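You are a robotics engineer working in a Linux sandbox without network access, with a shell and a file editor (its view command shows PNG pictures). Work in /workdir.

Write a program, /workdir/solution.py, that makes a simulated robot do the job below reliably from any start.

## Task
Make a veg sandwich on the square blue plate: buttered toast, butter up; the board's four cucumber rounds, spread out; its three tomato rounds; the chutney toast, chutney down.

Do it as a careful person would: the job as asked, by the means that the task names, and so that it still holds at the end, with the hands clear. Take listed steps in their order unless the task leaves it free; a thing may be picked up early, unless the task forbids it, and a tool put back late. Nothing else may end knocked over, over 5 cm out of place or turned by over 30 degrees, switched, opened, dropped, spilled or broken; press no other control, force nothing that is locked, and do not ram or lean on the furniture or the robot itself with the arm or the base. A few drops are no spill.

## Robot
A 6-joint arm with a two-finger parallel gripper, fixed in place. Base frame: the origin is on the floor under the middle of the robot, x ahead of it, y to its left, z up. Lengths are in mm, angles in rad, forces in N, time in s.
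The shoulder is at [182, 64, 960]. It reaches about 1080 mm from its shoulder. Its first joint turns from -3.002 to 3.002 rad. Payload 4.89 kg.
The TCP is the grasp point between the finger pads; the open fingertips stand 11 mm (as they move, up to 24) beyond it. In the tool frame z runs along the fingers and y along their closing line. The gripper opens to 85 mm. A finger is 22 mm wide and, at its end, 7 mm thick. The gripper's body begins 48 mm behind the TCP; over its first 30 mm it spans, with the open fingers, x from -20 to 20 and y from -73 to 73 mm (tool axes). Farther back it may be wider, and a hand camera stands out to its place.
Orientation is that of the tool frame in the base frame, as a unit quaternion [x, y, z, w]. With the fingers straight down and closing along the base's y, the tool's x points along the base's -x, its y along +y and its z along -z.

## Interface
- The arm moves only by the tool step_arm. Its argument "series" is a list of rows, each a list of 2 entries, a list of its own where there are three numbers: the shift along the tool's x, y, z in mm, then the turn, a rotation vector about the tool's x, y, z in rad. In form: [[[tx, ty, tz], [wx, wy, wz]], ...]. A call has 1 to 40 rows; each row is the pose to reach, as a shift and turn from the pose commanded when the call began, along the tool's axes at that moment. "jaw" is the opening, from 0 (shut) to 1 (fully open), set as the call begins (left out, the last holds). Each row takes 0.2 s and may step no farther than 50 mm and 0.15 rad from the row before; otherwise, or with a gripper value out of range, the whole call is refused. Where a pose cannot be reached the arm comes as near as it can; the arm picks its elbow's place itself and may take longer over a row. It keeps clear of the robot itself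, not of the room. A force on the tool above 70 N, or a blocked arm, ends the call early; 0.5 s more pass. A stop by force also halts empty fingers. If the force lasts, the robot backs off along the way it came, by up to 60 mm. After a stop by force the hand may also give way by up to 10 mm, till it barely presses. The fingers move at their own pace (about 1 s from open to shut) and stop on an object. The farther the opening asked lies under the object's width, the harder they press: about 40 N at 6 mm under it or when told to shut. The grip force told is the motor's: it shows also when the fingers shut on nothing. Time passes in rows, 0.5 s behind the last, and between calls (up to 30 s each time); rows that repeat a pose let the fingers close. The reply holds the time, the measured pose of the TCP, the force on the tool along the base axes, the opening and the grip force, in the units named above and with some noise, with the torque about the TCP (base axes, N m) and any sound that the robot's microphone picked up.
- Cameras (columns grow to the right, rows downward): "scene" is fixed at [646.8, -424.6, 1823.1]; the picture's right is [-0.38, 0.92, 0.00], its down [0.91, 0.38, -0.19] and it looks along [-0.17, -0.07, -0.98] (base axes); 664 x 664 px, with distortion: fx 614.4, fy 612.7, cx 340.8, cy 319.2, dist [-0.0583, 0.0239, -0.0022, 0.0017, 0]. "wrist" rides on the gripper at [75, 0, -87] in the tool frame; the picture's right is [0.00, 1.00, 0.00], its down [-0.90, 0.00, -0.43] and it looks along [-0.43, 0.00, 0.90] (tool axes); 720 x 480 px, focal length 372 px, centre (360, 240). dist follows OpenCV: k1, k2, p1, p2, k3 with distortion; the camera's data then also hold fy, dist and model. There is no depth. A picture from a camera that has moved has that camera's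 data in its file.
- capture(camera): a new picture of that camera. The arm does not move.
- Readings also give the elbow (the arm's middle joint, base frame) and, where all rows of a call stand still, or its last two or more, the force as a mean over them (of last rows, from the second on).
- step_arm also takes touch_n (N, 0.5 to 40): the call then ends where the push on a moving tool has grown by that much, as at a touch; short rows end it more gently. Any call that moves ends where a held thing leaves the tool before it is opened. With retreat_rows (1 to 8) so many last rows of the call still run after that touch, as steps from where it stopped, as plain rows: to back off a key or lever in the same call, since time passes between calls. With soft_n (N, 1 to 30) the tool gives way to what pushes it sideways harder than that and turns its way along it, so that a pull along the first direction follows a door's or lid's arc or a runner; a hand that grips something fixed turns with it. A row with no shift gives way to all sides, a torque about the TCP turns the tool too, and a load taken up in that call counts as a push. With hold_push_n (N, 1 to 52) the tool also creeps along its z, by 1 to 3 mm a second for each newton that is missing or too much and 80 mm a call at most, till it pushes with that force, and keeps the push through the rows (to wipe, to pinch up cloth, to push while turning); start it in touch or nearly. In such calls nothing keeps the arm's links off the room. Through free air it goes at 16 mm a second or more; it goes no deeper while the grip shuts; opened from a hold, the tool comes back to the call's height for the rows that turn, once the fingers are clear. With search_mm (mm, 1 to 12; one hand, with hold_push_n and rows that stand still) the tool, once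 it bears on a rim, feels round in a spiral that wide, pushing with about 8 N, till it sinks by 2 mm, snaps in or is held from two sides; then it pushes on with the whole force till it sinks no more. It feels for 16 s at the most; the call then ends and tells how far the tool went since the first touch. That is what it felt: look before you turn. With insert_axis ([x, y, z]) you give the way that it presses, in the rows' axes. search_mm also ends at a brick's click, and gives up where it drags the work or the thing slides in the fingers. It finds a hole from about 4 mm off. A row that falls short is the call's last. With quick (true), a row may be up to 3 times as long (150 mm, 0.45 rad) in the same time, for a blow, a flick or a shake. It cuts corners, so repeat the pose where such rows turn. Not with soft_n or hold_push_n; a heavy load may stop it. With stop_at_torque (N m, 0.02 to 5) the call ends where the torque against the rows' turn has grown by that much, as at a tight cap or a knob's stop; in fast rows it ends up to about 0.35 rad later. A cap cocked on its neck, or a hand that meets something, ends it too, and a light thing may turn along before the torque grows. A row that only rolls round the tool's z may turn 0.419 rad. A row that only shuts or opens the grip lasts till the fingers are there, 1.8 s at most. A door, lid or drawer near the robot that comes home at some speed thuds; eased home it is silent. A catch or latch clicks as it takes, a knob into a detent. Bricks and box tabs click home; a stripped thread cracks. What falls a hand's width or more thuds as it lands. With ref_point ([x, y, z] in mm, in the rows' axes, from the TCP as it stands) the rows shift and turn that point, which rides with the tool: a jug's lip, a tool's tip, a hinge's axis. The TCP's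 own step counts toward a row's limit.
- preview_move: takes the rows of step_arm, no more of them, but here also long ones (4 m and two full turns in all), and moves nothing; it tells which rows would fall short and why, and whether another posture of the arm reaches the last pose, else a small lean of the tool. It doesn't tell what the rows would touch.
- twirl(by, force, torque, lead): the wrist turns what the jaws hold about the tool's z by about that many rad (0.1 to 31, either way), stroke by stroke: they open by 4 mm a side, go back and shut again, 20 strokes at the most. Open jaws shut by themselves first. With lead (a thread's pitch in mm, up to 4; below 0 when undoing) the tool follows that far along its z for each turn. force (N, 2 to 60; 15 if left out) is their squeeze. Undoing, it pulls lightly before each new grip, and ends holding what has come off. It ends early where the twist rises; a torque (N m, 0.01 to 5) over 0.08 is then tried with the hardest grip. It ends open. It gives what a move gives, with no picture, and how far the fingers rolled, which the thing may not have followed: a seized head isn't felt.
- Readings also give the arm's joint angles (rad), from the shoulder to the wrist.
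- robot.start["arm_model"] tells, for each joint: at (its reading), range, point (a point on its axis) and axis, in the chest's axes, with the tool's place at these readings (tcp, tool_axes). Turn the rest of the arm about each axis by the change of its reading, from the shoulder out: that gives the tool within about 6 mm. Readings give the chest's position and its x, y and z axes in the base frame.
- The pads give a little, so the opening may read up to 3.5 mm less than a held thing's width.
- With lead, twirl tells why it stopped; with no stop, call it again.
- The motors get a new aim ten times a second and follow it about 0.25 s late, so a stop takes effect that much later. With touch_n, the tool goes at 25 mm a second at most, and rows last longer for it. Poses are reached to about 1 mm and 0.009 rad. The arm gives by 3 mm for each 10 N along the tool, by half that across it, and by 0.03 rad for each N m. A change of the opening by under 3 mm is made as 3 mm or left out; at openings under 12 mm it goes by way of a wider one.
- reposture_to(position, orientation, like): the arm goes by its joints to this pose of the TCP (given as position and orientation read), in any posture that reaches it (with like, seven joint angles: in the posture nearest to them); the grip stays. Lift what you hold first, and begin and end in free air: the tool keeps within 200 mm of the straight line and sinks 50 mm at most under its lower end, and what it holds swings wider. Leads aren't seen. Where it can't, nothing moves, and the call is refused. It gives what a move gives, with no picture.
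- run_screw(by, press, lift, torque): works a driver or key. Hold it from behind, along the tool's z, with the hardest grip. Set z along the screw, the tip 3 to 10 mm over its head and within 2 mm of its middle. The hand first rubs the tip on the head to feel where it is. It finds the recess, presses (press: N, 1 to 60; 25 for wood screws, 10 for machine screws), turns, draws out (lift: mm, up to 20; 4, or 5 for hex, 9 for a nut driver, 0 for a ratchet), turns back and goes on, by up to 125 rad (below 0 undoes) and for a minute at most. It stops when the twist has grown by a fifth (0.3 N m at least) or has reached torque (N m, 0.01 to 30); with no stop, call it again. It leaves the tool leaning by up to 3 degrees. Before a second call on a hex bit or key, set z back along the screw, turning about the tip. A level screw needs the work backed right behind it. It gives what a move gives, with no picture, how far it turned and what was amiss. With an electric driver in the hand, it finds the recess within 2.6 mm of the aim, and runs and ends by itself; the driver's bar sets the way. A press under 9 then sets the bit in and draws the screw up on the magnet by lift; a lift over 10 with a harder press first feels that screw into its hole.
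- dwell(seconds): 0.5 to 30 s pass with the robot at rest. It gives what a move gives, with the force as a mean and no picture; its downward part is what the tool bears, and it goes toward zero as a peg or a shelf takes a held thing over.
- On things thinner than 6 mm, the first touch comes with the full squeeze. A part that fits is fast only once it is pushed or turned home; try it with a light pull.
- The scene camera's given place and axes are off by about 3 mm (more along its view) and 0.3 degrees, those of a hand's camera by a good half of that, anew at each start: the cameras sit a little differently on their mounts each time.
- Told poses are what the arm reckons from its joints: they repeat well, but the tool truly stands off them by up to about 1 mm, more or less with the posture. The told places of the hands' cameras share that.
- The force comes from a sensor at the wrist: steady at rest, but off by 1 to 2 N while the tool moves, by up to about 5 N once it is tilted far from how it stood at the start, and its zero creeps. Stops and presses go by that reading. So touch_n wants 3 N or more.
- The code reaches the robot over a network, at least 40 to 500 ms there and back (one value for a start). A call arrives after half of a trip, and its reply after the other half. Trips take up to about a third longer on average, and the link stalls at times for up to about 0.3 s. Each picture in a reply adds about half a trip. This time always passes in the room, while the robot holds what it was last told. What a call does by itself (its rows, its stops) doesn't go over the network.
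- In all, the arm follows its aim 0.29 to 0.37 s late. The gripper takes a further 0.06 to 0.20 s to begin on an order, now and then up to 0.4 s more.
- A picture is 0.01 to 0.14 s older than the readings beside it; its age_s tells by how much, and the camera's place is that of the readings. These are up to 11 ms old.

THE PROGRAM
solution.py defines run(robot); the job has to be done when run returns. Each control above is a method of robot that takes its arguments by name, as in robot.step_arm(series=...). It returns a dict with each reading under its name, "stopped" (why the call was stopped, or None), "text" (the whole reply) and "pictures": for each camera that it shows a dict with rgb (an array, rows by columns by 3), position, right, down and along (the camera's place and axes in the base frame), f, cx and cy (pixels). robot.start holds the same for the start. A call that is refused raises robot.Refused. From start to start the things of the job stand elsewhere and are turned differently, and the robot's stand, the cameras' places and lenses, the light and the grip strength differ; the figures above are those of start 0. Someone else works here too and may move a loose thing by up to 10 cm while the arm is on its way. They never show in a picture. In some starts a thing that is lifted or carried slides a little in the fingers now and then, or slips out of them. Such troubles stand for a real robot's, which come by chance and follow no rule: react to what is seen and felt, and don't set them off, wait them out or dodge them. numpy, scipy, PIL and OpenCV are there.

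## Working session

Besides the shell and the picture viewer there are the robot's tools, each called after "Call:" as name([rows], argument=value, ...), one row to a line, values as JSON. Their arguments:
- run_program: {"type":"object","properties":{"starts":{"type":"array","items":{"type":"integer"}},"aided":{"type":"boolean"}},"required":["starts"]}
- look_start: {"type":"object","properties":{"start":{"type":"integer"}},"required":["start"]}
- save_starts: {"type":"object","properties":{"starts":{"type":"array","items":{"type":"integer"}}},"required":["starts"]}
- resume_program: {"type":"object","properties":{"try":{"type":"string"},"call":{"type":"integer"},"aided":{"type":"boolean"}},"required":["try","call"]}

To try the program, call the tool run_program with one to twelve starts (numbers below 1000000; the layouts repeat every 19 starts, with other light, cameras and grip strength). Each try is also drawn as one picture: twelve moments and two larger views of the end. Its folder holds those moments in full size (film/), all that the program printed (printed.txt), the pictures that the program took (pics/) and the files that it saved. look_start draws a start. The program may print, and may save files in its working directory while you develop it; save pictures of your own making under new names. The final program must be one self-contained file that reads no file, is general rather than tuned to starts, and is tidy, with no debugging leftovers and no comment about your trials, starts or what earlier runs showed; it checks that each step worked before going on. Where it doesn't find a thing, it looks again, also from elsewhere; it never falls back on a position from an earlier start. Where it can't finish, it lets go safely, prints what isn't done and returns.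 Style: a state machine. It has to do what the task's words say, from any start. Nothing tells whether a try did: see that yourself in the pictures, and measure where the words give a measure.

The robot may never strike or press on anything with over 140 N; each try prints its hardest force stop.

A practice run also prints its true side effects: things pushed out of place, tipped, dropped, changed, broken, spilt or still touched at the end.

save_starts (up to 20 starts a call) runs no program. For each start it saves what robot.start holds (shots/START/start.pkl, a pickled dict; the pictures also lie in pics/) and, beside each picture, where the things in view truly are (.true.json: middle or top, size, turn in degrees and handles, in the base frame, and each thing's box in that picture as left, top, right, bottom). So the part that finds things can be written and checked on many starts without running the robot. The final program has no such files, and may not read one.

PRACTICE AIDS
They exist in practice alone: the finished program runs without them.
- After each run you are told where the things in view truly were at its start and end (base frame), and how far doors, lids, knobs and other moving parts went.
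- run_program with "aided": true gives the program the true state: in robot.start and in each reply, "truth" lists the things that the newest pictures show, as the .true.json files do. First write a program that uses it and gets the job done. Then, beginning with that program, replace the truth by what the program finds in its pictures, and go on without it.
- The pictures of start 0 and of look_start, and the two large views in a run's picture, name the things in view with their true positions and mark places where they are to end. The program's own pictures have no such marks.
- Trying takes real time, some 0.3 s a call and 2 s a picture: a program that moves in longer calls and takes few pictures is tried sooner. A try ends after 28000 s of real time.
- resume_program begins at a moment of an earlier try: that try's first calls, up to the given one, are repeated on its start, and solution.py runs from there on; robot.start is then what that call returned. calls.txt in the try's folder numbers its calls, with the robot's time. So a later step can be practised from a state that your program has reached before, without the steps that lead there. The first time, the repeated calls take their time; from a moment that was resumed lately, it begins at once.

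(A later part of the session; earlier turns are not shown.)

```bash
cd /workdir && cat dev/p3_fit.py dev/p4_find.py
```

```text
# ------------------------------------------------------------ fitting shapes

@dataclass(frozen=True)
class Kind:
    """A flat thing: its measures, the colour mixes that fall off across its outline, and the grip that it bears."""

    name: str
    length: float
    width: float
    thick: float
    corner: float
    edges: tuple
    wall: float = 0.0
    bevel: float = 0.0
    oval: float = 0.0
    squeeze: float = 0.0


PLATE = Kind("plate", 150, 150, 9, 4, ((-1, 0, 1),), wall=8)
BOARD = Kind("board", 290, 160, 12, 4, ((0, 1, 0), (0.6, 0, -0.6)), wall=11)
TOAST = Kind("toast", 105, 105, 13, 14, ((1, 0, -1), (0, 1, 0)), wall=11, squeeze=1.0)
CRUST = Kind("top crust", 100, 13, 0, 2, ((0.7, 0.7, -0.7),))
RACK = Kind("rack", 94, 104, 48, 5, ())
CUCUMBER = Kind("cucumber round", 41, 41, 7, 20.5, ((0.3, 0.7, 0),), bevel=1.3, oval=0.02, squeeze=0.85)
TOMATO = Kind("tomato round", 44, 44, 8, 22, ((1, 0, 0), (1, -1, 0)), wall=6, bevel=0.5, oval=0.02, squeeze=0.7)


@dataclass
class Slab:
    """Where a flat thing is: the middle of its upper face, and its axes with z out of that face."""

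    kind: Kind
    top: np.ndarray
    R: np.ndarray = field(default_factory=lambda: np.eye(3))
    score: float = 0.0

    @property
    def normal(self):
        return self.R[:, 2]

    @property
    def middle(self):
        return self.top - self.normal * self.kind.thick / 2

    @property
    def tilt(self):
        return float(angle_between(self.normal, UP))

    @property
    def lowest(self):
        corners = np.array(list(itertools.product((-0.5, 0.5), (-0.5, 0.5), (-1, 0))))
        return self.top[2] + np.min(corners * [self.kind.length, self.kind.width, self.kind.thick] @ self.R[2])

    def outside(self, points):
        """How far points lie outside the outline, along the face."""
        kind = self.kind
        over = np.abs((points - self.top) @ self.R[:, :2]) - [kind.length / 2, kind.width / 2] + kind.corner
        return np.linalg.norm(np.maximum(over, 0), axis=-1) + np.minimum(over.max(-1), 0) - kind.corner


def yawed(angle):
    return turn(UP, angle)


def levelled(slab):
    return replace(slab, R=yawed(bearing(slab.R[:, 0])))


def outline(kind):
    """Points along a thing's outline and the outward directions there, in its own plane."""
    if kind.corner * 2 >= kind.length:
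        out = heading(np.arange(48) * np.pi / 24)[:, :2]
        return out * (kind.corner - kind.bevel), out
    points, out = [], []
    for normal in ((1, 0), (0, 1), (-1, 0), (0, -1)):
        half = np.array([kind.length, kind.width]) / 2
        along = np.array([-normal[1], normal[0]])
        span = abs(half @ along) - kind.corner - 1
        for s in np.linspace(-span, span, int(np.clip(span / 2, 6, 24))):
            points.append(half * normal + s * along)
            out.append(normal)
    return np.array(points), np.array(out, float)


def edge_offsets(view, kind, points, across, reach):
    """For each point, how far off along `across` the outline shows, and how clearly (0 to 1)."""
    step = max(0.25, view.grain(points.mean(0)) / 2)
    count = int(reach / step) + 4
    s = np.arange(-count, count + 1) * step
    colour, seen = view.colours(points[:, None] + s[:, None] * across[:, None])
    inner, outer = colour[:, :-6], colour[:, 6:]
    fall = ((inner - outer) @ np.array(kind.edges, np.float32).T).max(-1)
    contrast = fall / ((inner + outer).max(-1) / 2 + 30) * (seen[:, :-6] & seen[:, 6:])
    peak = (fall[:, 1:-1] >= fall[:, :-2]) & (fall[:, 1:-1] > fall[:, 2:])
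    clarity = np.tanh(np.maximum(contrast[:, 1:-1], 0) / 0.2) * peak
    best = np.argmax(clarity * fall[:, 1:-1] * np.exp(-(s[4:-4] / reach) ** 2), axis=1)
    rows = np.arange(len(points))
    before, at, after = (fall[rows, best + k] for k in range(3))
    fine = np.clip(0.5 * (before - after) / np.minimum(before - 2 * at + after, -1e-6), -0.5, 0.5)
    return s[4:-4][best] + fine * step, clarity[rows, best], seen[:, count]


def fit(views, guess, reach, shift=(20, 20, 20), tilt=0.0, spin=0.5, in_sight=0.6):
    """Moves a slab until its outline lies on the edges in the views, as far as shift, tilt and spin allow.

    The score is the share of the outline that shows, of at least the share that has to be in_sight.
    """
    kind = guess.kind
    flat, out = outline(kind)
    top, R, moved = guess.top.astype(float), guess.R, np.zeros(9)
    slack = np.array([*shift, tilt, tilt, spin, *[kind.oval] * 3]) + 1e-6
    for span in np.r_[np.geomspace(reach, 1.2, 7), 1.2]:
        local = flat @ (np.eye(2) + [[moved[6], moved[8]], [moved[8], moved[7]]])
        rim, outward = top + local @ R[:, :2].T, out @ R[:, :2].T
        rows, offsets, weights, shown = [], [], [], []
        for view in views:
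            wall = np.flatnonzero(np.sum((view.place - rim) * outward, -1) > 0) if kind.wall else []
            index = np.r_[np.arange(len(rim)), wall].astype(int)
            points = np.vstack([rim, rim[wall] - R[:, 2] * kind.wall])
            across = unit(np.cross(np.cross(R[:, 2], outward[index]), view.place - points))
            offset, clarity, seen = edge_offsets(view, kind, points, across, max(span, 1.5 * view.grain(top)))
            a, xy = across @ R, flat[index]
            rows.append(np.column_stack([a, np.cross(points - top, across) @ R, a[:, :2] * xy,
                                         a[:, 0] * xy[:, 1] + a[:, 1] * xy[:, 0]]))
            offsets.append(offset)
            weights.append(clarity / max(1.0, view.grain(top)) ** 2)
            hit = clarity * (np.abs(offset) < max(1.0, view.grain(top)))
            np.maximum.at(hit, index, hit.copy())
            shown.append(hit[:len(rim)][seen[:len(rim)]])
        rows, offsets, weights = np.vstack(rows), np.concatenate(offsets), np.concatenate(weights)
        change = np.zeros(9)
        for _ in range(5):
            w = weights / (1 + ((offsets - rows @ change) / (0.35 * span)) ** 2) ** 2 / 4
            change = np.linalg.solve((rows.T * w) @ rows + np.diag(slack ** -2.0),
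                                     (rows.T * w) @ offsets - moved / slack ** 2)
        top, R, moved = top + R @ change[:3], R @ Rotation.from_rotvec(change[3:6]).as_matrix(), moved + change
    shown = np.concatenate(shown)
    return Slab(kind, top, R, float(shown.sum() / max(len(shown), in_sight * len(flat) * len(views))))


def match_faces(views, guess):
    """Lifts and tilts a round's face until its seed pattern is the same in two views; also tells how alike."""
    steps = np.arange(-20, 20.1, 0.5)
    plane = np.stack(np.meshgrid(steps, steps), -1)
    inside = np.linalg.norm(plane, axis=-1) < 19
    mask = inside.astype(np.float32)
    sight = unit(sum(unit(view.place - guess.top) for view in views))
    aside = unit(np.cross(sight, views[1].place - views[0].place))

    def pose(x):
        return guess.top + sight * x[0], guess.R @ Rotation.from_rotvec([x[1] / 20, x[2] / 20, 0]).as_matrix()

    def pattern(view, points, blur):
        green = view.colours(points)[0][..., 1] * mask
        near, far = (cv2.GaussianBlur(green, (0, 0), size)[inside] / cv2.GaussianBlur(mask, (0, 0), size)[inside]
                     for size in (blur, 2.5 * blur))
        return unit(near - far + 1e-6)

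    def misfit(x, blur):
        top, R = pose(x)
        points = top + plane @ R[:, :2].T
        return pattern(views[0], points + aside * x[3], blur) - pattern(views[1], points - aside * x[3], blur)

    x = np.zeros(4)
    for blur in (4.0, 1.5):
        for _ in range(6):
            error = misfit(x, blur)
            slope = np.column_stack([(misfit(x + step, blur) - misfit(x - step, blur)) / 0.6 for step in 0.3 * np.eye(4)])
            x -= np.clip(np.linalg.solve(slope.T @ slope + 1e-4 * np.eye(4), slope.T @ error), -3, 3)
    return Slab(guess.kind, *pose(x), 1 - np.sum(misfit(x, 1.5) ** 2) / 2)


def fit_round(views, guess):
    """Fits a round: its outline roughly, its face's plane by the seed pattern, then its outline in that plane."""
    leans = [np.eye(3)] + [turn(heading(way), 0.5) for way in np.arange(6) * np.pi / 3]
    fits = [fit(views, Slab(guess.kind, guess.top, lean), 7.0, (10, 10, 6), tilt=0.3) for lean in leans]
    rough = max(fits, key=lambda found: found.score - 0.03 * found.tilt)
    starts = (rough, Slab(guess.kind, rough.top))
    faces = [match_faces(pair, start) for pair in itertools.combinations(views, 2) for start in starts]
    face = max(faces, key=lambda found: found.score)
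    found = fit(views, face, 3.0, (5, 5, 0))
    return replace(found, score=found.score * face.score ** 2)


def fit_held(view, held, p, R, gap):
    """Fits a round between the pads, where it may have slid or swivelled; takes it and gives it in tool axes."""
    kind = replace(held.kind, length=gap + 0.4, width=gap + 0.4, corner=gap / 2 + 0.2)

    def attempt(middle, swivel):
        axes = R @ turn([0, 1, 0], swivel) @ held.R
        start = Slab(kind, p + R @ middle + axes[:, 2] * kind.thick / 2, axes)
        return fit([view], start, 4.0, (3, 3, 1.2), tilt=0.1, in_sight=0.4)

    fits = [attempt(held.middle, 0.0)]
    if fits[0].score < 0.6:
        fits += [attempt([slid, 0, tip_reach(gap) - 1.6], swivel)
                 for slid in np.linspace(-10.5, 10.5, 7) for swivel in np.linspace(-0.4, 0.4, 5)]
    seen = max(fits, key=lambda found: found.score)
    return Slab(held.kind, (seen.top - p) @ R, R.T @ seen.R, seen.score)
# ------------------------------------------------------------ finding things

def ramp(value, low, high):
    return np.clip((value - low) / (high - low), 0, 1)


def ratios(colour):
    """The logarithms of red over green and of green over blue."""
    red, green, blue = np.moveaxis(np.log(colour + 10.0), -1, 0)
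    return red - green, green - blue


def plate_blue(colour):
    warm, yellow = ratios(colour)
    return ramp(-warm - yellow, 0.22, 0.5) * ramp(-yellow, 0.08, 0.22)


def pale_wood(colour):
    warm, yellow = ratios(colour)
    return ramp(warm, -0.03, 0.04) * ramp(-warm, -0.38, -0.28) * ramp(yellow, 0.08, 0.18) * ramp(-yellow, -0.7, -0.55)


def table_brown(colour):
    warm, yellow = ratios(colour)
    return ramp(warm, 0.25, 0.35) * ramp(-yellow, -0.7, -0.55)


def crust_orange(colour):
    warm, yellow = ratios(colour)
    return ramp(warm, 0.15, 0.28) * ramp(-warm, -0.8, -0.6) * ramp(yellow, 0.35, 0.55) * colour[..., 1]


def cucumber_green(colour):
    warm, yellow = ratios(colour)
    green = ramp(-warm, -0.02, 0.08) * ramp(yellow, 0.04, 0.16) * ramp(-yellow, -0.9, -0.65)
    return np.maximum(green, 0.45 * ramp(colour.min(-1), 200, 235))


def tomato_red(colour):
    return np.maximum(colour[..., 0] - 0.75 * colour[..., 1], 0) * ramp(ratios(colour)[0], 0.2, 0.4)


class Chart:
    """A square of the room seen from above, as a grid of cells."""

    def __init__(self, middle, reach, cell):
        self.cell = cell
        steps = np.arange(-reach, reach + cell / 2, cell)
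        self.points = level(middle) + np.stack([*np.meshgrid(steps, steps), np.zeros((len(steps),) * 2)], -1)

    def index(self, points):
        cells = np.round((np.asarray(points)[..., :2] - self.points[0, 0, :2]) / self.cell).astype(int)
        cells = np.clip(cells, 0, len(self.points) - 1)
        return cells[..., 1], cells[..., 0]

    def paint(self, views, height, measure):
        """The mean over the views of a colour measure in a level plane, and how many views see each cell."""
        total, count = np.zeros((2, *self.points.shape[:2]), np.float32)
        for view in views:
            colour, seen = view.colours(self.points + UP * height)
            total += measure(colour) * seen
            count += seen
        return total / np.maximum(count, 1), count

    def stencil(self, slab, inner, outer):
        """A kernel that averages the cells between two distances from a slab's outline."""
        reach = np.ceil((np.hypot(slab.kind.length, slab.kind.width) / 2 + max(outer, 0)) / self.cell) * self.cell
        distance = slab.outside(Chart(slab.top, reach, self.cell).points)
        kernel = ((distance > inner) & (distance <= outer)).astype(np.float32)
        return kernel / kernel.sum()

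    def peaks(self, score, apart, least):
        """The cells of the best scores, best first."""
        highest = ndimage.maximum_filter(score, size=int(2 * apart / self.cell) + 1)
        found = []
        for cell in sorted(zip(*np.nonzero((score == highest) & (score > least))), key=lambda cell: -score[cell]):
            if all(np.hypot(*np.subtract(cell, other)) * self.cell > apart for other in found):
                found.append(cell)
        return found


def find_boxes(views, kind, measure, middle, reach, height, least=0.3):
    """Level slabs that stand out from their surroundings by a colour measure, best first."""
    chart = Chart(middle, reach, 2.5 if kind.width < 50 else 4.0)
    image = chart.paint(views, height, measure)[0]
    image = image / max(1.0, np.percentile(image, 99.8))
    yaws = np.arange(0, np.pi / 2 if kind.length == kind.width else np.pi, np.pi / 30)
    band = -15 if kind is PLATE else -np.inf
    scores = []
    for yaw in yaws:
        slab = Slab(kind, np.zeros(3), yawed(yaw))
        inside, around = (cv2.filter2D(image, -1, chart.stencil(slab, *edges), borderType=cv2.BORDER_CONSTANT)
                          for edges in ((band, 0), (2, 14)))
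        scores.append(inside - around)
    best, score = np.argmax(scores, 0), np.max(scores, 0)
    return [Slab(kind, chart.points[cell] + UP * height, yawed(yaws[best[cell]]), float(score[cell]))
            for cell in chart.peaks(score, 35, least)]


def find_rounds(views, kind, middle, reach, height):
    """Places that look like a round in at least one view, likeliest first."""
    chart = Chart(middle, reach, 2.0)
    measure = tomato_red if kind is TOMATO else cucumber_green
    ring = np.round(heading(np.arange(12) * np.pi / 6)[:, :2] * (kind.corner + 8) / chart.cell).astype(int)
    disc = chart.stencil(Slab(kind, np.zeros(3)), -np.inf, -5)
    scores = []
    for view in views:
        image, seen = chart.paint([view], height, measure)
        inside, soft = cv2.filter2D(image, -1, disc), cv2.GaussianBlur(image, (0, 0), 1.2)
        around = np.sort([np.roll(soft, tuple(step), (0, 1)) for step in ring], axis=0)[-3]
        contrast = inside - around
        if kind is TOMATO:
            table = np.percentile(image[(image > 20) & (seen > 0)], 60) if (image > 20).any() else 0
            contrast = np.minimum(contrast, inside - 0.8 * table) / (0.8 * table + 10)
        whole = cv2.erode(seen, np.ones((23, 23))) > 0
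        scores.append(np.where(whole, np.minimum(ndimage.maximum_filter(contrast, 3), 1.0), np.nan))
    scores = np.ma.masked_invalid(scores)
    score = ((scores.max(0) + scores.mean(0)) / 2).filled(0)
    score = cv2.GaussianBlur(score.astype(np.float32), (0, 0), 1.0)
    return [Slab(kind, chart.points[cell] + UP * height, score=float(score[cell])) for cell in chart.peaks(score, 25, 0.12)]


def sight_plate(view):
    """The plate in one picture with nothing known of the room; its size in the picture gives its height."""
    labels, count = ndimage.label(ndimage.binary_closing(plate_blue(view.smooth) * view.clear > 0.6, iterations=2))
    found = []
    for label in 1 + np.flatnonzero(np.bincount(labels.ravel(), minlength=count + 1)[1:] > 1200):
        hull = cv2.convexHull(np.argwhere(labels == label)[:, ::-1].astype(np.float32))[:, 0]
        corners = view.on_plane(hull, view.place[2] - 1000) - view.place
        (x, y), sides, angle = cv2.minAreaRect(corners[:, :2].astype(np.float32))
        if max(sides) < 1.15 * min(sides):
            top = view.place + np.array([x, y, -1000]) * PLATE.length / np.mean(sides)
            found.append(fit([view], Slab(PLATE, top, yawed(np.radians(angle))), 6.0))
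    return max((plate for plate in found if plate.score > 0.6), key=lambda plate: plate.score, default=None)


def face_signs(view, points):
    """How green and how mottled a patch of toast is: chutney is green, butter smooth and bare toast mottled."""
    colour = view.colours(points)[0]
    shade = np.log(colour[..., 1:].mean(-1) + 10)
    mottle = np.median(np.abs(cv2.GaussianBlur(shade, (0, 0), 1.2) - cv2.GaussianBlur(shade, (0, 0), 4.0)))
    return -ratios(np.median(colour, axis=(0, 1)))[0], mottle


def upright_signs(views, crust):
    """The signs of both faces of a toast in the rack: first of the face that the crust's y points out of."""
    patch = np.stack(np.meshgrid(np.arange(-28, 29), np.arange(18, 45)), -1) @ [crust.R[:, 0], -UP]
    signs = []
    for outward in (crust.R[:, 1], -crust.R[:, 1]):
        view = max(views, key=lambda view: view.place @ outward)
        signs.append(face_signs(view, crust.top + outward * TOAST.thick / 2 + patch))
    return np.array(signs).T
```

```bash
cd /workdir && cat dev/p5_room.py dev/t_main.py dev/off.py
```

```text
# ------------------------------------------------------------------ the room

PLATE_RIM, PLATE_DEPTH = 7.0, 4.0
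CRUST_HEIGHT = 109.0
CLUTTER_HEIGHT = 50.0
HOUSING = 62.0


class Relief:
    """The height of whatever stands at each spot, widened by a margin."""

    def __init__(self, chart, height, margin):
        steps = np.arange(-int(margin / chart.cell), int(margin / chart.cell) + 1) * chart.cell
        disc = np.hypot(*np.meshgrid(steps, steps)) <= margin
        self.chart, self.height = chart, cv2.dilate(height.astype(np.float32), disc.astype(np.uint8))

    def at(self, points):
        return self.height[self.chart.index(points)]

    def clearance(self, p, R, points):
        """How high the lowest of the tool's points stays over it, for each pose."""
        world = p[..., None, :] + points @ np.swapaxes(R, -1, -2)
        return np.min(world[..., 2] - self.at(world), axis=-1)


class Room:
    """The table and what is known to stand on it."""

    def __init__(self, plate):
        self.plate, self.table = plate, plate.lowest
        self.board = self.rack = self.clutter = None
        self.toasts, self.loose, self.stack = [], [], []

    def things(self):
        return [slab for slab in (self.plate, self.board, self.rack, *self.toasts, *self.loose, *self.stack) if slab]

    def map_clutter(self, views):
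        """Notes where something unknown hides the table top."""
        chart = Chart(self.board.top, 600, 4.0)
        wood, seen = chart.paint(views, self.table, table_brown)
        bare = ndimage.binary_opening(ndimage.binary_closing(wood > 0.3, iterations=2), iterations=2)
        top = np.zeros(bare.shape, np.uint8)
        cv2.fillConvexPoly(top, cv2.convexHull(np.argwhere(bare)[:, ::-1].astype(np.int32)), 1)
        top = ndimage.binary_erosion(top, iterations=3)
        covered = ndimage.binary_fill_holes(top & (seen > 0) & ~bare & ~self.near_known(chart))
        self.clutter = chart, ndimage.binary_opening(covered, iterations=2) & ~self.near_known(chart)

    def near_known(self, chart):
        return np.any([slab.outside(chart.points + UP * slab.top[2]) < (45 if slab is self.rack else 12)
                       for slab in self.things()], axis=0)

    def on_toast(self, piece, margin=0.0):
        return bool(self.stack) and self.stack[0].outside(piece.top) < -margin

    def heights(self, chart, without=()):
        height = np.full(chart.points.shape[:2], float(self.table))
        if self.clutter:
            known, covered = self.clutter
            height += CLUTTER_HEIGHT * covered[known.index(chart.points)]
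        for slab in self.things():
            if all(slab is not other for other in without):
                face = (slab.top - chart.points) @ slab.normal / slab.normal[2]
                outside = slab.outside(chart.points + face[..., None] * UP)
                if slab.kind is PLATE:
                    face = face - PLATE_DEPTH * (outside < -PLATE_RIM)
                height = np.where(outside < slab.kind.thick * np.tan(slab.tilt), np.maximum(height, face), height)
        return height

    def relief(self, middle, reach, cell, margin, without=()):
        chart = Chart(middle, reach, cell)
        return Relief(chart, self.heights(chart, without), margin)

    def rough_relief(self):
        return self.relief(self.plate.top, 800, 6.0, 24.0)

    def rested(self, piece):
        """A round as seen, let down onto what is under it."""
        face = np.vstack([outline(piece.kind)[0] * share for share in (1, 0.75, 0.5, 0.25)])
        under = piece.top - piece.normal * piece.kind.thick + face @ piece.R[:, :2].T
        gap = np.min(under[:, 2] - self.relief(piece.top, 30, 1.0, 0.0, self.loose).at(under))
        return replace(piece, top=piece.top - UP * gap * (abs(gap) < 3.5))

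    def place_rack(self):
        """Notes the rack under the toasts; under a lone toast that has moved it may reach out to either side."""
        top = level(np.mean([crust.top for crust in self.toasts], axis=0)) + UP * (self.table + RACK.thick)
        if len(self.toasts) > 1:
            self.rack = Slab(RACK, top, self.toasts[0].R)
        elif not self.rack or self.rack.outside(top) > -15:
            self.rack = Slab(replace(RACK, width=RACK.width + 56), top, self.toasts[0].R)

    def move_plate(self, plate):
        """Notes the plate's new place; what lies on it has gone along."""
        old, plate = self.plate, replace(plate, top=plate.top + UP * (self.table - plate.lowest))
        spin = yawed(wrap(bearing(plate.R[:, 0]) - bearing(old.R[:, 0]), np.pi / 2))
        self.plate = Slab(PLATE, plate.top, axes_from(plate.normal, spin @ old.R[:, 1]))
        for slab in self.stack:
            slab.top, slab.R = plate.top + spin @ (slab.top - old.top), spin @ slab.R


# ------------------------------------------------------------------ planning

def leaning(leans, ways=12):
    """Tool directions: straight down, and leaning by these angles all round."""
    around = heading(np.arange(ways) * 2 * np.pi / ways)
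    return np.vstack([-UP] + [around * np.sin(lean) - UP * np.cos(lean) for lean in leans])


def orientations(directions, count):
    return axes_from(directions[:, None], heading(np.arange(count) * 2 * np.pi / count)[None]).reshape(-1, 3, 3)


def rolling(arm, p, R):
    return np.abs(arm.kin.roll(p, R) - arm.kin.roll(arm.p, arm.R))


def first_allowed(arm, cost, p, R):
    """The cheapest of the poses that the robot says it can reach, or None; p may hold several places for each R."""
    cost = cost.copy()
    for _ in range(12):
        best = np.argmin(cost)
        if np.isinf(cost[best]):
            break
        if arm.allows([(place, R[best]) for place in p[..., best, :].reshape(-1, 3)]):
            return best
        cost[(R[..., 2] @ R[best, :, 2] > 0.98) & (R[..., 1] @ R[best, :, 1] > 0.8)] = np.inf
    return None


def finger_points(narrow, wide):
    """Points on the fingers' ends and backs as they go between two openings, in tool axes."""
    points = []
    for gap in (narrow, wide):
        for y, back in ((0, 0), (FINGER_THICK / 2, 0), (FINGER_THICK, 0), (8.5, 10), (10, 20), (13, 28), (16, 36)):
            points += [(x, side * (gap / 2 + y), tip_reach(gap) - back)
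                       for x in np.linspace(-0.5, 0.5, 5) * FINGER_WIDTH for side in (-1, 1)]
    return np.array(points)


def plan_look(arm, room, target, distance, baseline, facing, across=None, unlike=None):
    """Two tool poses of one orientation from which the hand camera sees target from either side."""
    relief, hand = room.rough_relief(), hand_points(FULL_GAP)
    R = orientations(leaning((0.2, 0.4, 0.6, 0.8)), 36)
    ahead = np.repeat([0.2, 0.33, 0.46], len(R))
    R = np.tile(R, (3, 1, 1))
    sight = R[..., 2] * np.cos(ahead)[:, None] - R[..., 0] * np.sin(ahead)[:, None]
    for farther in (1.0, 1.25, 1.6):
        middle = target - distance * farther * sight - R @ CAMERA_PLACE
        p = middle + np.array([-0.5, 0.5])[:, None, None] * baseline * R[..., 1]
        good = np.all(arm.kin.reaches(p, R, spare=12) & (relief.clearance(p, R, hand) > 25), axis=0)
        cost = angle_between(-sight, facing) + 0.5 * angle_between(R[..., 2], -UP) + 0.08 * rolling(arm, middle, R)
        if across is not None:
            cost += 2 * np.linalg.norm(np.cross(R[..., 1], across), axis=-1)
        if unlike is not None:
            cost += R[..., 1] @ unlike[:, 1]
        best = first_allowed(arm, np.where(good, cost, np.inf), p, R)
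        if best is not None:
            return sorted(p[:, best], key=lambda place: np.linalg.norm(place - arm.p)), R[best]
    raise Trouble("there is no place to look from")


def plan_grip(arm, room, piece, tried):
    """The tool pose and the opening with which the pads cover most of a round's rim and touch nothing else."""
    kind, middle, normal = piece.kind, piece.middle, piece.normal
    narrow, wide = kind.width - 2, kind.width + 10
    R = orientations(leaning((0.15, 0.3, 0.45, 0.6, 0.75), 16), 36)
    R = R[np.abs(R[..., 1] @ normal) < 0.17]
    R = R[arm.kin.reaches(middle - R[..., 2] * (tip_reach(narrow) - 5), R, spare=2)]
    aside, deep = (a.ravel() for a in np.meshgrid(np.arange(-8, 8.1, 2.0), np.arange(-1, 11, 1.0)))
    R, aside, deep = np.repeat(R, len(aside), axis=0), np.tile(aside, len(R)), np.tile(deep, len(R))
    tips = middle + R[..., 0] * aside[:, None] + R[..., 2] * deep[:, None]
    p = tips - R[..., 2] * tip_reach(narrow)

    across = unit(R[..., 1] - (R[..., 1] @ normal)[:, None] * normal) * kind.corner
    rim = middle + np.linspace(-0.43, 0.43, 7)[:, None] * kind.thick * normal
    covers = []
    for side in (-1, 1):
        on_pad = (rim + (side * across - tips)[:, None]) @ R
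        covers.append(ramp(np.minimum(FINGER_WIDTH / 2 - 1.5 - np.abs(on_pad[..., 0]), -on_pad[..., 2]), 0, 2).mean(-1))
    cover = np.min(covers, axis=0)
    keep = (cover > 0.2) & (cover < 0.9)
    p, R, cover = p[keep], R[keep], cover[keep]
    # A steep round slides downhill as the fingers touch it, so they wait for it there.
    aside = aside[keep] + 5.0 * ramp(piece.tilt, 0.35, 0.45) * np.clip(3 * np.cross(R[..., 1], -normal)[:, 2], -1, 1)

    fingers = finger_points(narrow, wide)
    close, roomy = (room.relief(middle, 90, 1.0, margin, [piece]).clearance(p, R, fingers) for margin in (1.5, 5.0))
    body = room.relief(middle, 240, 4.0, 12.0, [piece]).clearance(p, R, hand_points(wide)[8:])
    good = (close > 1.2) & (body > 4) & arm.kin.reaches(p, R) & arm.kin.reaches(p - 40 * R[..., 2], R)
    merit = (np.minimum(cover, 0.72) + 0.15 * (roomy > 1.2) + 0.1 * ramp(body, 4, 20) - 0.025 * np.abs(aside)
             - 0.1 * angle_between(R[..., 2], -UP) - 0.45 * angle_between(R[..., 2], -normal)
             - 0.6 * np.abs(R[..., 1] @ normal) - 0.02 * rolling(arm, p, R))
    for y in tried:
        merit -= 0.2 * (np.abs(R[..., 1] @ y) > 0.9)
    best = first_allowed(arm, np.where(good, -merit, np.inf), p, R) if good.any() else None
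    if best is None:
        raise Trouble(f"no grip reaches a {kind.name}")
    return p[best], R[best], wide


def plan_release(arm, room, held, spot):
    """The tool pose that lays a round, given in tool axes, on a spot; its fingers clear of the neighbours."""
    kind = held.kind
    pitch = np.clip(np.arctan2(held.normal[0], -held.normal[2]), -0.55, 0.55)
    R = orientations(-UP[None], 48) @ turn([0, 1, 0], pitch * (abs(pitch) > 0.12))
    p = spot + UP * (kind.thick / 2 + 1.0) - R @ held.middle
    fingers = finger_points(kind.width - 1, kind.width + 6)
    clearances = np.array([room.relief(spot, 90, 1.0, margin).clearance(p, R, fingers) for margin in (1.0, 2.5, 4.0, 6.0)])
    lift = np.maximum(0, 1.0 - clearances)
    p = p + UP * lift[0][:, None]
    body = room.relief(spot, 240, 4.0, 12.0).clearance(p, R, hand_points(kind.width + 6)[8:])
    good = (body > 4) & arm.kin.reaches(p, R) & arm.kin.reaches(p + 40 * UP, R)
    best = first_allowed(arm, np.where(good, lift.sum(0) + lift[0] + 0.5 * rolling(arm, p, R), np.inf), p, R)
    if best is None:
        raise Trouble(f"no pose lays a {kind.name} down")
    return p[best], R[best]


RIM_GAP = 20.0


def plan_drag(arm, room, allowed):
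    """Tool poses that draw a plate off what it rests on: at its high rim, lifted, drawn away, and set down."""
    plate, half = room.plate, PLATE.length / 2
    out = max((sign * plate.R[:, axis] for axis in (0, 1) for sign in (-1, 1)), key=lambda way: way[2])
    hinge = plate.top - out * half - plate.normal * PLATE.thick
    p = plate.top + out * (half - PLATE_RIM / 2) + plate.normal * (tip_reach(PLATE_RIM) - PLATE_DEPTH + 0.5)
    R = min((axes_from(-plate.normal, out * sign) for sign in (-1, 1)), key=lambda R: abs(arm.kin.roll(p, R)))

    def tipped(angle, shift):
        tip = turn(np.cross(out, UP), angle)
        return hinge + shift + tip @ (p - hinge), tip @ R

    needed = PLATE.length - CUCUMBER.thick / np.tan(plate.tilt) + 10
    under = [piece for piece in room.loose if plate.outside(piece.top) < 5]
    others = room.relief(plate.top, 170, 2.0, 3.0, [plate, *under, *room.stack])
    edge = plate.top + outline(PLATE)[0] @ plate.R[:, :2].T
    for askew in (0, -0.25, 0.25, -0.5, 0.5):
        shift = heading(bearing(-out) + askew) * min(max(needed, 25) / np.cos(askew), allowed)
        poses = [(p, R), tipped(0.03, 0), tipped(0.03, shift), tipped(-plate.tilt, shift)]
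        if allowed > 5 and others.at(edge + shift).max() < room.table + 1 and arm.allows(poses):
            return poses
    raise Trouble("the plate rests on something, and there is no room to draw it off")


GRIP_DEPTH = 20.0
TOAST_GAP, TOAST_RELEASE = 12.0, 40.0


def toast_points():
    """Points on a toast in the hand, in tool axes."""
    near = tip_reach(TOAST_GAP) - GRIP_DEPTH
    return np.array(list(itertools.product((-52, 0, 52), (-6.5, 6.5), (near, near + 52, near + TOAST.length))))


def toast_in_hand(up):
    """The toast as the fingers take it; up tells whether the tool's y (1) or its opposite (-1) is to end on top."""
    middle = tip_reach(TOAST_GAP) - GRIP_DEPTH + TOAST.length / 2
    return Slab(TOAST, np.array([0, up * TOAST.thick / 2, middle]), axes_from([0, up, 0], UP))


def plan_laying(spot, forward, up, slopes):
    """Tool poses that lay a toast round spot: from hanging to tilted, far edge down, lower finger down, and out."""
    def sloping(slope):
        return axes_from(forward * np.cos(slope) - UP * np.sin(slope), (forward + UP) * up)

    first, second = map(sloping, slopes)
    far_edge = spot + forward * (TOAST.length / 2 - 4)
    set_down = far_edge + first @ [0, up * TOAST.thick / 2, GRIP_DEPTH - TOAST.length - tip_reach(TOAST_GAP)]
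    tilting = [(set_down + UP * (60 + 75 * np.sin(slope - slopes[0])), sloping(slope))
               for slope in np.linspace(np.pi / 2, slopes[0], 5)]
    fingertip = spot + 3 * UP - forward * (TOAST.length / 2 - GRIP_DEPTH + 9)
    lowered = fingertip + second @ [0, up * (TOAST_RELEASE / 2 + FINGER_THICK), -tip_reach(TOAST_RELEASE)]
    return tilting + [(set_down, first), (lowered, second), (lowered - 22 * forward + 2 * UP, second)]


def laying_clearance(arm, reliefs, poses):
    """How far the hand and the wrist keep from everything while a toast is laid, by a fine and a rough relief."""
    p, R = (np.array(part) for part in zip(*poses))
    if not arm.kin.reaches(p, R).all():
        return -np.inf
    hand = np.vstack([finger_points(TOAST_RELEASE, TOAST_RELEASE)[40:70], hand_points(TOAST_RELEASE)[4:]])
    wrist = arm.kin.wrist_points(p, R)
    return min(reliefs[0].clearance(p[-2:], R[-2:], hand).min(), np.min(wrist[..., 2] - HOUSING - reliefs[1].at(wrist)))
import pickle,time as _time
_LOG=[];_PICS=[];job_ref=[]
def _fmt(v):
    if isinstance(v,Slab): return f'{v.kind.name[:5]}{np.round(v.middle,1).tolist()} t{np.degrees(v.tilt):.0f} y{np.degrees(bearing(v.R[:,0])):.0f} s{v.score:.2f}'
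    if isinstance(v,View): return ''
    if isinstance(v,np.ndarray): return str(np.round(v.astype(float),2).tolist())
    if isinstance(v,dict): return '{'+' '.join(f'{k}={_fmt(x)}' for k,x in v.items())+'}'
    if isinstance(v,(list,tuple)): return '['+', '.join(map(_fmt,v))+']'
    if isinstance(v,(float,np.floating)): return f'{v:.2f}'
    return str(v)
class _Spy:
    def __init__(s,robot): s.r=robot; s.start=robot.start; s.Refused=robot.Refused; s.n=0; s.last=robot.start; s.truth=None; s.trace=None; s.prev=85; s.t=0; s.state=''
    def __getattr__(s,name):
        def call(**k):
            rep=getattr(s.r,name)(**k); s.n+=1
            if name=='capture':
                s.truth=rep.get('truth')
                _PICS.append(dict(tag=s.state,cam=k['camera'],pic={**rep['pictures'][k['camera']],'rgb':cv2.imencode('.jpg',np.asarray(rep['pictures'][k['camera']]['rgb']),[cv2.IMWRITE_JPEG_QUALITY,96,cv2.IMWRITE_JPEG_SAMPLING_FACTOR,cv2.IMWRITE_JPEG_SAMPLING_FACTOR_444])[1]},cam_err=job_ref[0].arm.camera_error.copy(),truth=s.truth,p=np.array(s.last['position']),R=Rotation.from_quat(s.last['orientation']).as_matrix(),gap=s.last['finger_gap'],n=s.n))
            elif name=='preview_move':
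                if 'would fall short' in rep: _LOG.append('      preview '+rep['text'][rep['text'].index('('):][:70])
            elif 'position' in rep:
                if 'out of reach' in rep['text']: _LOG.append(f'      #{s.n} '+[l for l in rep['text'].splitlines() if 'out of reach' in l][0][45:200])
                s.last=rep
                if s.trace is not None:
                    if name=='dwell': s.trace+=f",{rep['grip_force']}"
                    elif k.get('jaw',1)*85<s.prev: s.trace+=f" {k['jaw']*85:.2f}:{rep['finger_gap']}{'T' if rep['time_s']-s.t>1.45 else ''}{'!' if rep['stopped'] else ''}/{rep['grip_force']}"
                s.t=rep['time_s']
                if 'jaw' in k: s.prev=k['jaw']*85
                if rep['stopped']: _LOG.append(f'      #{s.n} stopped: {rep["stopped"][:70]} F={rep["ft_force"]} p={rep["position"]}')
                if rep['grip_force']>7: _LOG.append(f'      #{s.n} GRIP {rep["grip_force"]} gap {rep["finger_gap"]}')
                if rep.get('sound') or 'thud' in rep['text']: _LOG.append(f'      #{s.n} SOUND {rep["text"][-200:]}')
            return rep
        return call
def run(robot,prepare=None):
    spy=_Spy(robot); job=Sandwich(spy); job_ref.append(job)
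    def note(**k):
        o='    '+' '.join(f'{a}={_fmt(v)}' for a,v in k.items() if not isinstance(v,View))
        for v in k.values():
            if isinstance(v,Slab) and spy.truth and v.top[2]>500:
                T=[t for t in spy.truth if v.kind.name.replace('top crust','toast').replace('plate','blue plate') in t['name'] and 'tilt' in t]
                c=v.middle-UP*52.5*(v.kind is CRUST)
                if T:
                    t=min(T,key=lambda t:np.linalg.norm(t['centre']-c)); o+=f'  <err {np.round(c-t["centre"],1).tolist()} t{t["tilt"]:.0f} y{t["yaw"]:.0f}>'
        _LOG.append(o)
    job.note=note
    pinch=job.arm.pinch
    def traced(*a):
        spy.trace=''; r=pinch(*a); _LOG.append(f'    pinch {r} '+' '.join(w.split('/')[0]+'/%.1f'%np.mean([float(x) for x in w.split('/')[1].split(',')]) for w in spy.trace.split()[-7:])); spy.trace=None; return r
    job.arm.pinch=traced
    for st in State:
        name=st.name.lower()
        if hasattr(job,name):
            def wrapped(f=getattr(job,name),name=name):
                spy.state=name
                if name!='choose': _LOG.append(f'#{spy.n} {name} (pic {len(_PICS)})')
                try: r=f()
                except Exception as e:
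                    _LOG.append(f'  !! TROUBLE {e}'); raise
                if name=='survey':
                    m=job.room; note(table=m.table,plate=m.plate); note(board=m.board); note(toasts=m.toasts); note(loose=[f'{x.kind.name[0]}{np.round(x.top[:2]).astype(int).tolist()}{x.score:.2f}' for x in m.loose])
                return r
            setattr(job,name,wrapped)
    try: job.run()
    finally:
        open('log.txt','w').write('\n'.join(_LOG)+'\n'); pickle.dump(_PICS,open('data.pkl','wb'))
        print('troubles:',[l[13:] for l in _LOG if '!! TROUBLE' in l])
import pickle,glob,sys,json,time
for f in sorted(glob.glob('/workdir/dev/p[0-9]_*.py')): exec(compile(open(f).read(),f,'exec'))
def load(pat):
    return pickle.load(open(sorted(glob.glob(f'/workdir/runs/{pat}/data.pkl'))[-1],'rb'))
def grid(ims,cols,path='/tmp/m.png',scale=1):
    h=max(i.shape[0] for i in ims); w=max(i.shape[1] for i in ims)
    ims=[np.pad(i if i.ndim==3 else np.dstack([i]*3),((0,h-i.shape[0]),(0,w-i.shape[1]),(0,0))) for i in ims]
    while len(ims)%cols: ims.append(ims[0]*0)
    g=np.vstack([np.hstack(ims[i:i+cols]) for i in range(0,len(ims),cols)])
    if scale!=1: g=cv2.resize(g,None,fx=scale,fy=scale,interpolation=cv2.INTER_AREA if scale<1 else cv2.INTER_CUBIC)
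    cv2.imwrite(path,g[...,::-1])
def crop(v,p,r,im=None):
    im=v.rgb if im is None else im
    u=np.round(v.project(p)).astype(int)
    return np.pad(im,((r,r),(r,r))+((0,0),)*(im.ndim-2))[max(u[1],0):u[1]+2*r,max(u[0],0):u[0]+2*r]
def shot(n):
    s=pickle.load(open(f'/workdir/shots/{n}/start.pkl','rb'))
    T=json.load(open(f'/workdir/shots/{n}/pics/000_scene.true.json'))
    return s,(T if isinstance(T,list) else T['things'])
def mk(d):
    pic=dict(d['pic'])
    if np.asarray(pic['rgb']).ndim<3: pic['rgb']=cv2.imdecode(pic['rgb'],1)
    v=View(pic)
    if d.get('cam',d['tag'])!='scene' and 'gap' in d:
        v.place+=d['R']@d.get('cam_err',np.zeros(3)); hide_hand(v,d['p'],d['R'],d['gap'])
    return v
def draw(v,s,im=None,col=(255,255,0),k=1):
    im=v.rgb.copy() if im is None else im
    f,_=outline(s.kind)
    for dz in (0,s.kind.thick):
        for u in v.project(s.top+f@s.R[:,:2].T-s.normal*dz):
            x,y=np.round((u+0.5)*k-0.5).astype(int)
            if 0<=x<im.shape[1] and 0<=y<im.shape[0]: im[y,x]=col if dz==0 else (0,255,255)
    return im
```

```bash
cd /workdir/runs && grep -h "toast=toast" 02[4-7]_*/log.txt | sed -E 's/.*toast=toast\[[^]]*\] //' | cut -c1-150 | head -60
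```

```text
t1 y-85 s1.00 off=[-1.72, -0.66, -0.81] signs=[[0.01, 0.31], [0.0, 0.21]]  <err [0.3, -0.8, -0.3] t0 y5>
t1 y-85 s0.87 off=[1.95, -0.64, -2.01] signs=[[-0.08, 1.85], [-0.08, 1.81]]  <err [0.6, -1.9, -1.5] t180 y-175>
t0 y-91 s1.00 off=[2.28, 0.03, -0.29] signs=[[0.01, 0.39], [0.0, 0.55]]  <err [0.4, -0.3, 0.6] t0 y-1>
t1 y-91 s0.87 off=[1.71, -1.81, -2.28] signs=[[-0.08, 2.01], [-0.08, 2.09]]  <err [0.2, -0.9, -1.4] t180 y179>
t0 y-178 s1.00 off=[-0.23, 0.27, -0.02] signs=[[0.0, 0.2], [0.0, 0.18]]  <err [-0.4, 0.1, 1.1] t0 y-89>
t0 y-178 s0.92 off=[-0.79, -1.68, 0.02] signs=[[-0.11, 1.93], [-0.03, 1.55]]  <err [0.1, -0.6, 1.1] t180 y92>
t0 y-90 s1.00 off=[2.66, 0.16, 0.27] signs=[[0.01, 0.36], [0.0, 0.53]]  <err [0.3, -0.6, 0.3] t0 y0>
t0 y-89 s0.87 off=[1.46, -1.9, -1.8] signs=[[-0.08, 1.92], [-0.08, 1.89]]  <err [-0.1, -2.7, -1.7] t180 y-179>
t0 y-91 s0.98 off=[0.39, -0.64, 0.29] signs=[[0.02, 0.38], [0.01, 0.44]]  <err [0.0, -1.1, 0.6] t0 y0>
t0 y-89 s1.00 off=[0.48, -0.33, -0.22] signs=[[0.0, 0.23], [0.05, 0.54]]  <err [0.2, -0.5, 0.2] t0 y1>
t2 y-89 s0.96 off=[3.1, -1.77, -0.39] signs=[[-0.0, 1.19], [-0.04, 2.14]]  <err [0.2, -1.2, -0.0] t180 y-179>
t0 y92 s1.00 off=[-3.66, -5.8, 0.11] signs=[[-0.04, 0.33], [-0.04, 0.27]]  <err [-0.5, -0.6, 4.2] t0 y-178>
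t0 y-153 s1.00 off=[-0.44, 1.47, 0.02] signs=[[-0.03, 0.25], [-0.0, 0.21]]  <err [-0.3, 0.4, 0.4] t0 y-63>
t0 y-98 s1.00 off=[1.37, 0.76, -0.44] signs=[[0.0, 0.32], [-0.0, 0.25]]  <err [0.4, 0.1, 0.4] t0 y-8>
t0 y-93 s0.99 off=[0.5, 0.04, 0.11] signs=[[-0.04, 0.39], [-0.04, 0.29]]  <err [0.1, -0.6, 0.5] t0 y-3>
t0 y-90 s0.85 off=[2.01, 0.1, 0.43] signs=[[0.02, 0.39], [0.0, 0.46]]  <err [0.5, -0.0, 0.5] t0 y1>
t1 y180 s0.85 off=[-3.83, -0.65, 0.5] signs=[[-0.08, 1.97], [-0.07, 1.99]]  <err [0.4, -0.0, 0.6] t180 y90>
t0 y-27 s0.98 off=[-0.33, 0.65, 0.23] signs=[[-0.01, 0.54], [0.0, 0.38]]  <err [-1.0, 0.5, 0.8] t0 y62>
t1 y-106 s1.00 off=[0.3, -0.76, 0.08] signs=[[0.01, 0.46], [0.01, 0.26]]  <err [0.3, 1.0, 0.5] t0 y-16>
t2 y-105 s0.89 off=[2.35, -0.28, -0.15] signs=[[-0.08, 1.98], [-0.08, 1.95]]  <err [-0.3, -0.0, 0.2] t180 y165>
t0 y-180 s1.00 off=[0.31, 1.97, 0.05] signs=[[0.01, 0.3], [0.02, 0.26]]  <err [0.5, 0.3, 0.7] t0 y-90>
t0 y-179 s0.95 off=[0.64, 2.33, -0.44] signs=[[-0.09, 2.12], [-0.08, 2.04]]  <err [-0.1, -0.3, 0.2] t180 y91>
t0 y-97 s1.00 off=[-1.47, 0.75, -0.06] signs=[[-0.01, 0.37], [-0.0, 0.21]]  <err [-0.3, -0.7, 1.1] t0 y-7>
t1 y-97 s1.00 off=[-0.58, -0.87, -0.68] signs=[[-0.1, 1.91], [-0.11, 2.04]]  <err [0.0, -1.1, 0.5] t180 y173>
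t0 y-180 s1.00 off=[-0.15, 1.63, -0.06] signs=[[-0.01, 0.26], [-0.01, 0.24]]  <err [-0.6, -0.7, 0.5] t0 y-90>
t0 y-180 s0.93 off=[1.22, 2.65, -0.12] signs=[[-0.1, 1.96], [-0.09, 1.85]]  <err [-0.4, -0.3, 0.5] t180 y90>
t0 y-89 s0.99 off=[2.02, -0.64, 0.21] signs=[[-0.05, 0.36], [-0.07, 0.57]]  <err [0.3, 0.0, 0.5] t0 y1>
t0 y-180 s0.92 off=[-0.27, 3.0, -0.53] signs=[[-0.16, 2.08], [-0.15, 1.97]]  <err [0.0, 0.0, -0.3] t180 y90>
t0 y-153 s1.00 off=[0.63, -0.51, -0.3] signs=[[-0.04, 0.25], [-0.06, 0.25]]  <err [-0.2, 0.1, 0.2] t0 y-63>
t1 y-96 s1.00 off=[2.15, -0.73, -0.29] signs=[[0.0, 0.31], [-0.0, 0.23]]  <err [0.1, -0.0, 0.1] t0 y-6>
t0 y-91 s0.99 off=[2.79, -0.97, -0.12] signs=[[0.01, 0.39], [0.01, 0.29]]  <err [-0.4, -1.0, 0.5] t0 y-1>
t2 y-91 s0.95 off=[3.82, -1.51, -0.44] signs=[[-0.08, 1.99], [-0.08, 1.98]]  <err [-0.5, -1.4, 0.2] t180 y179>
```

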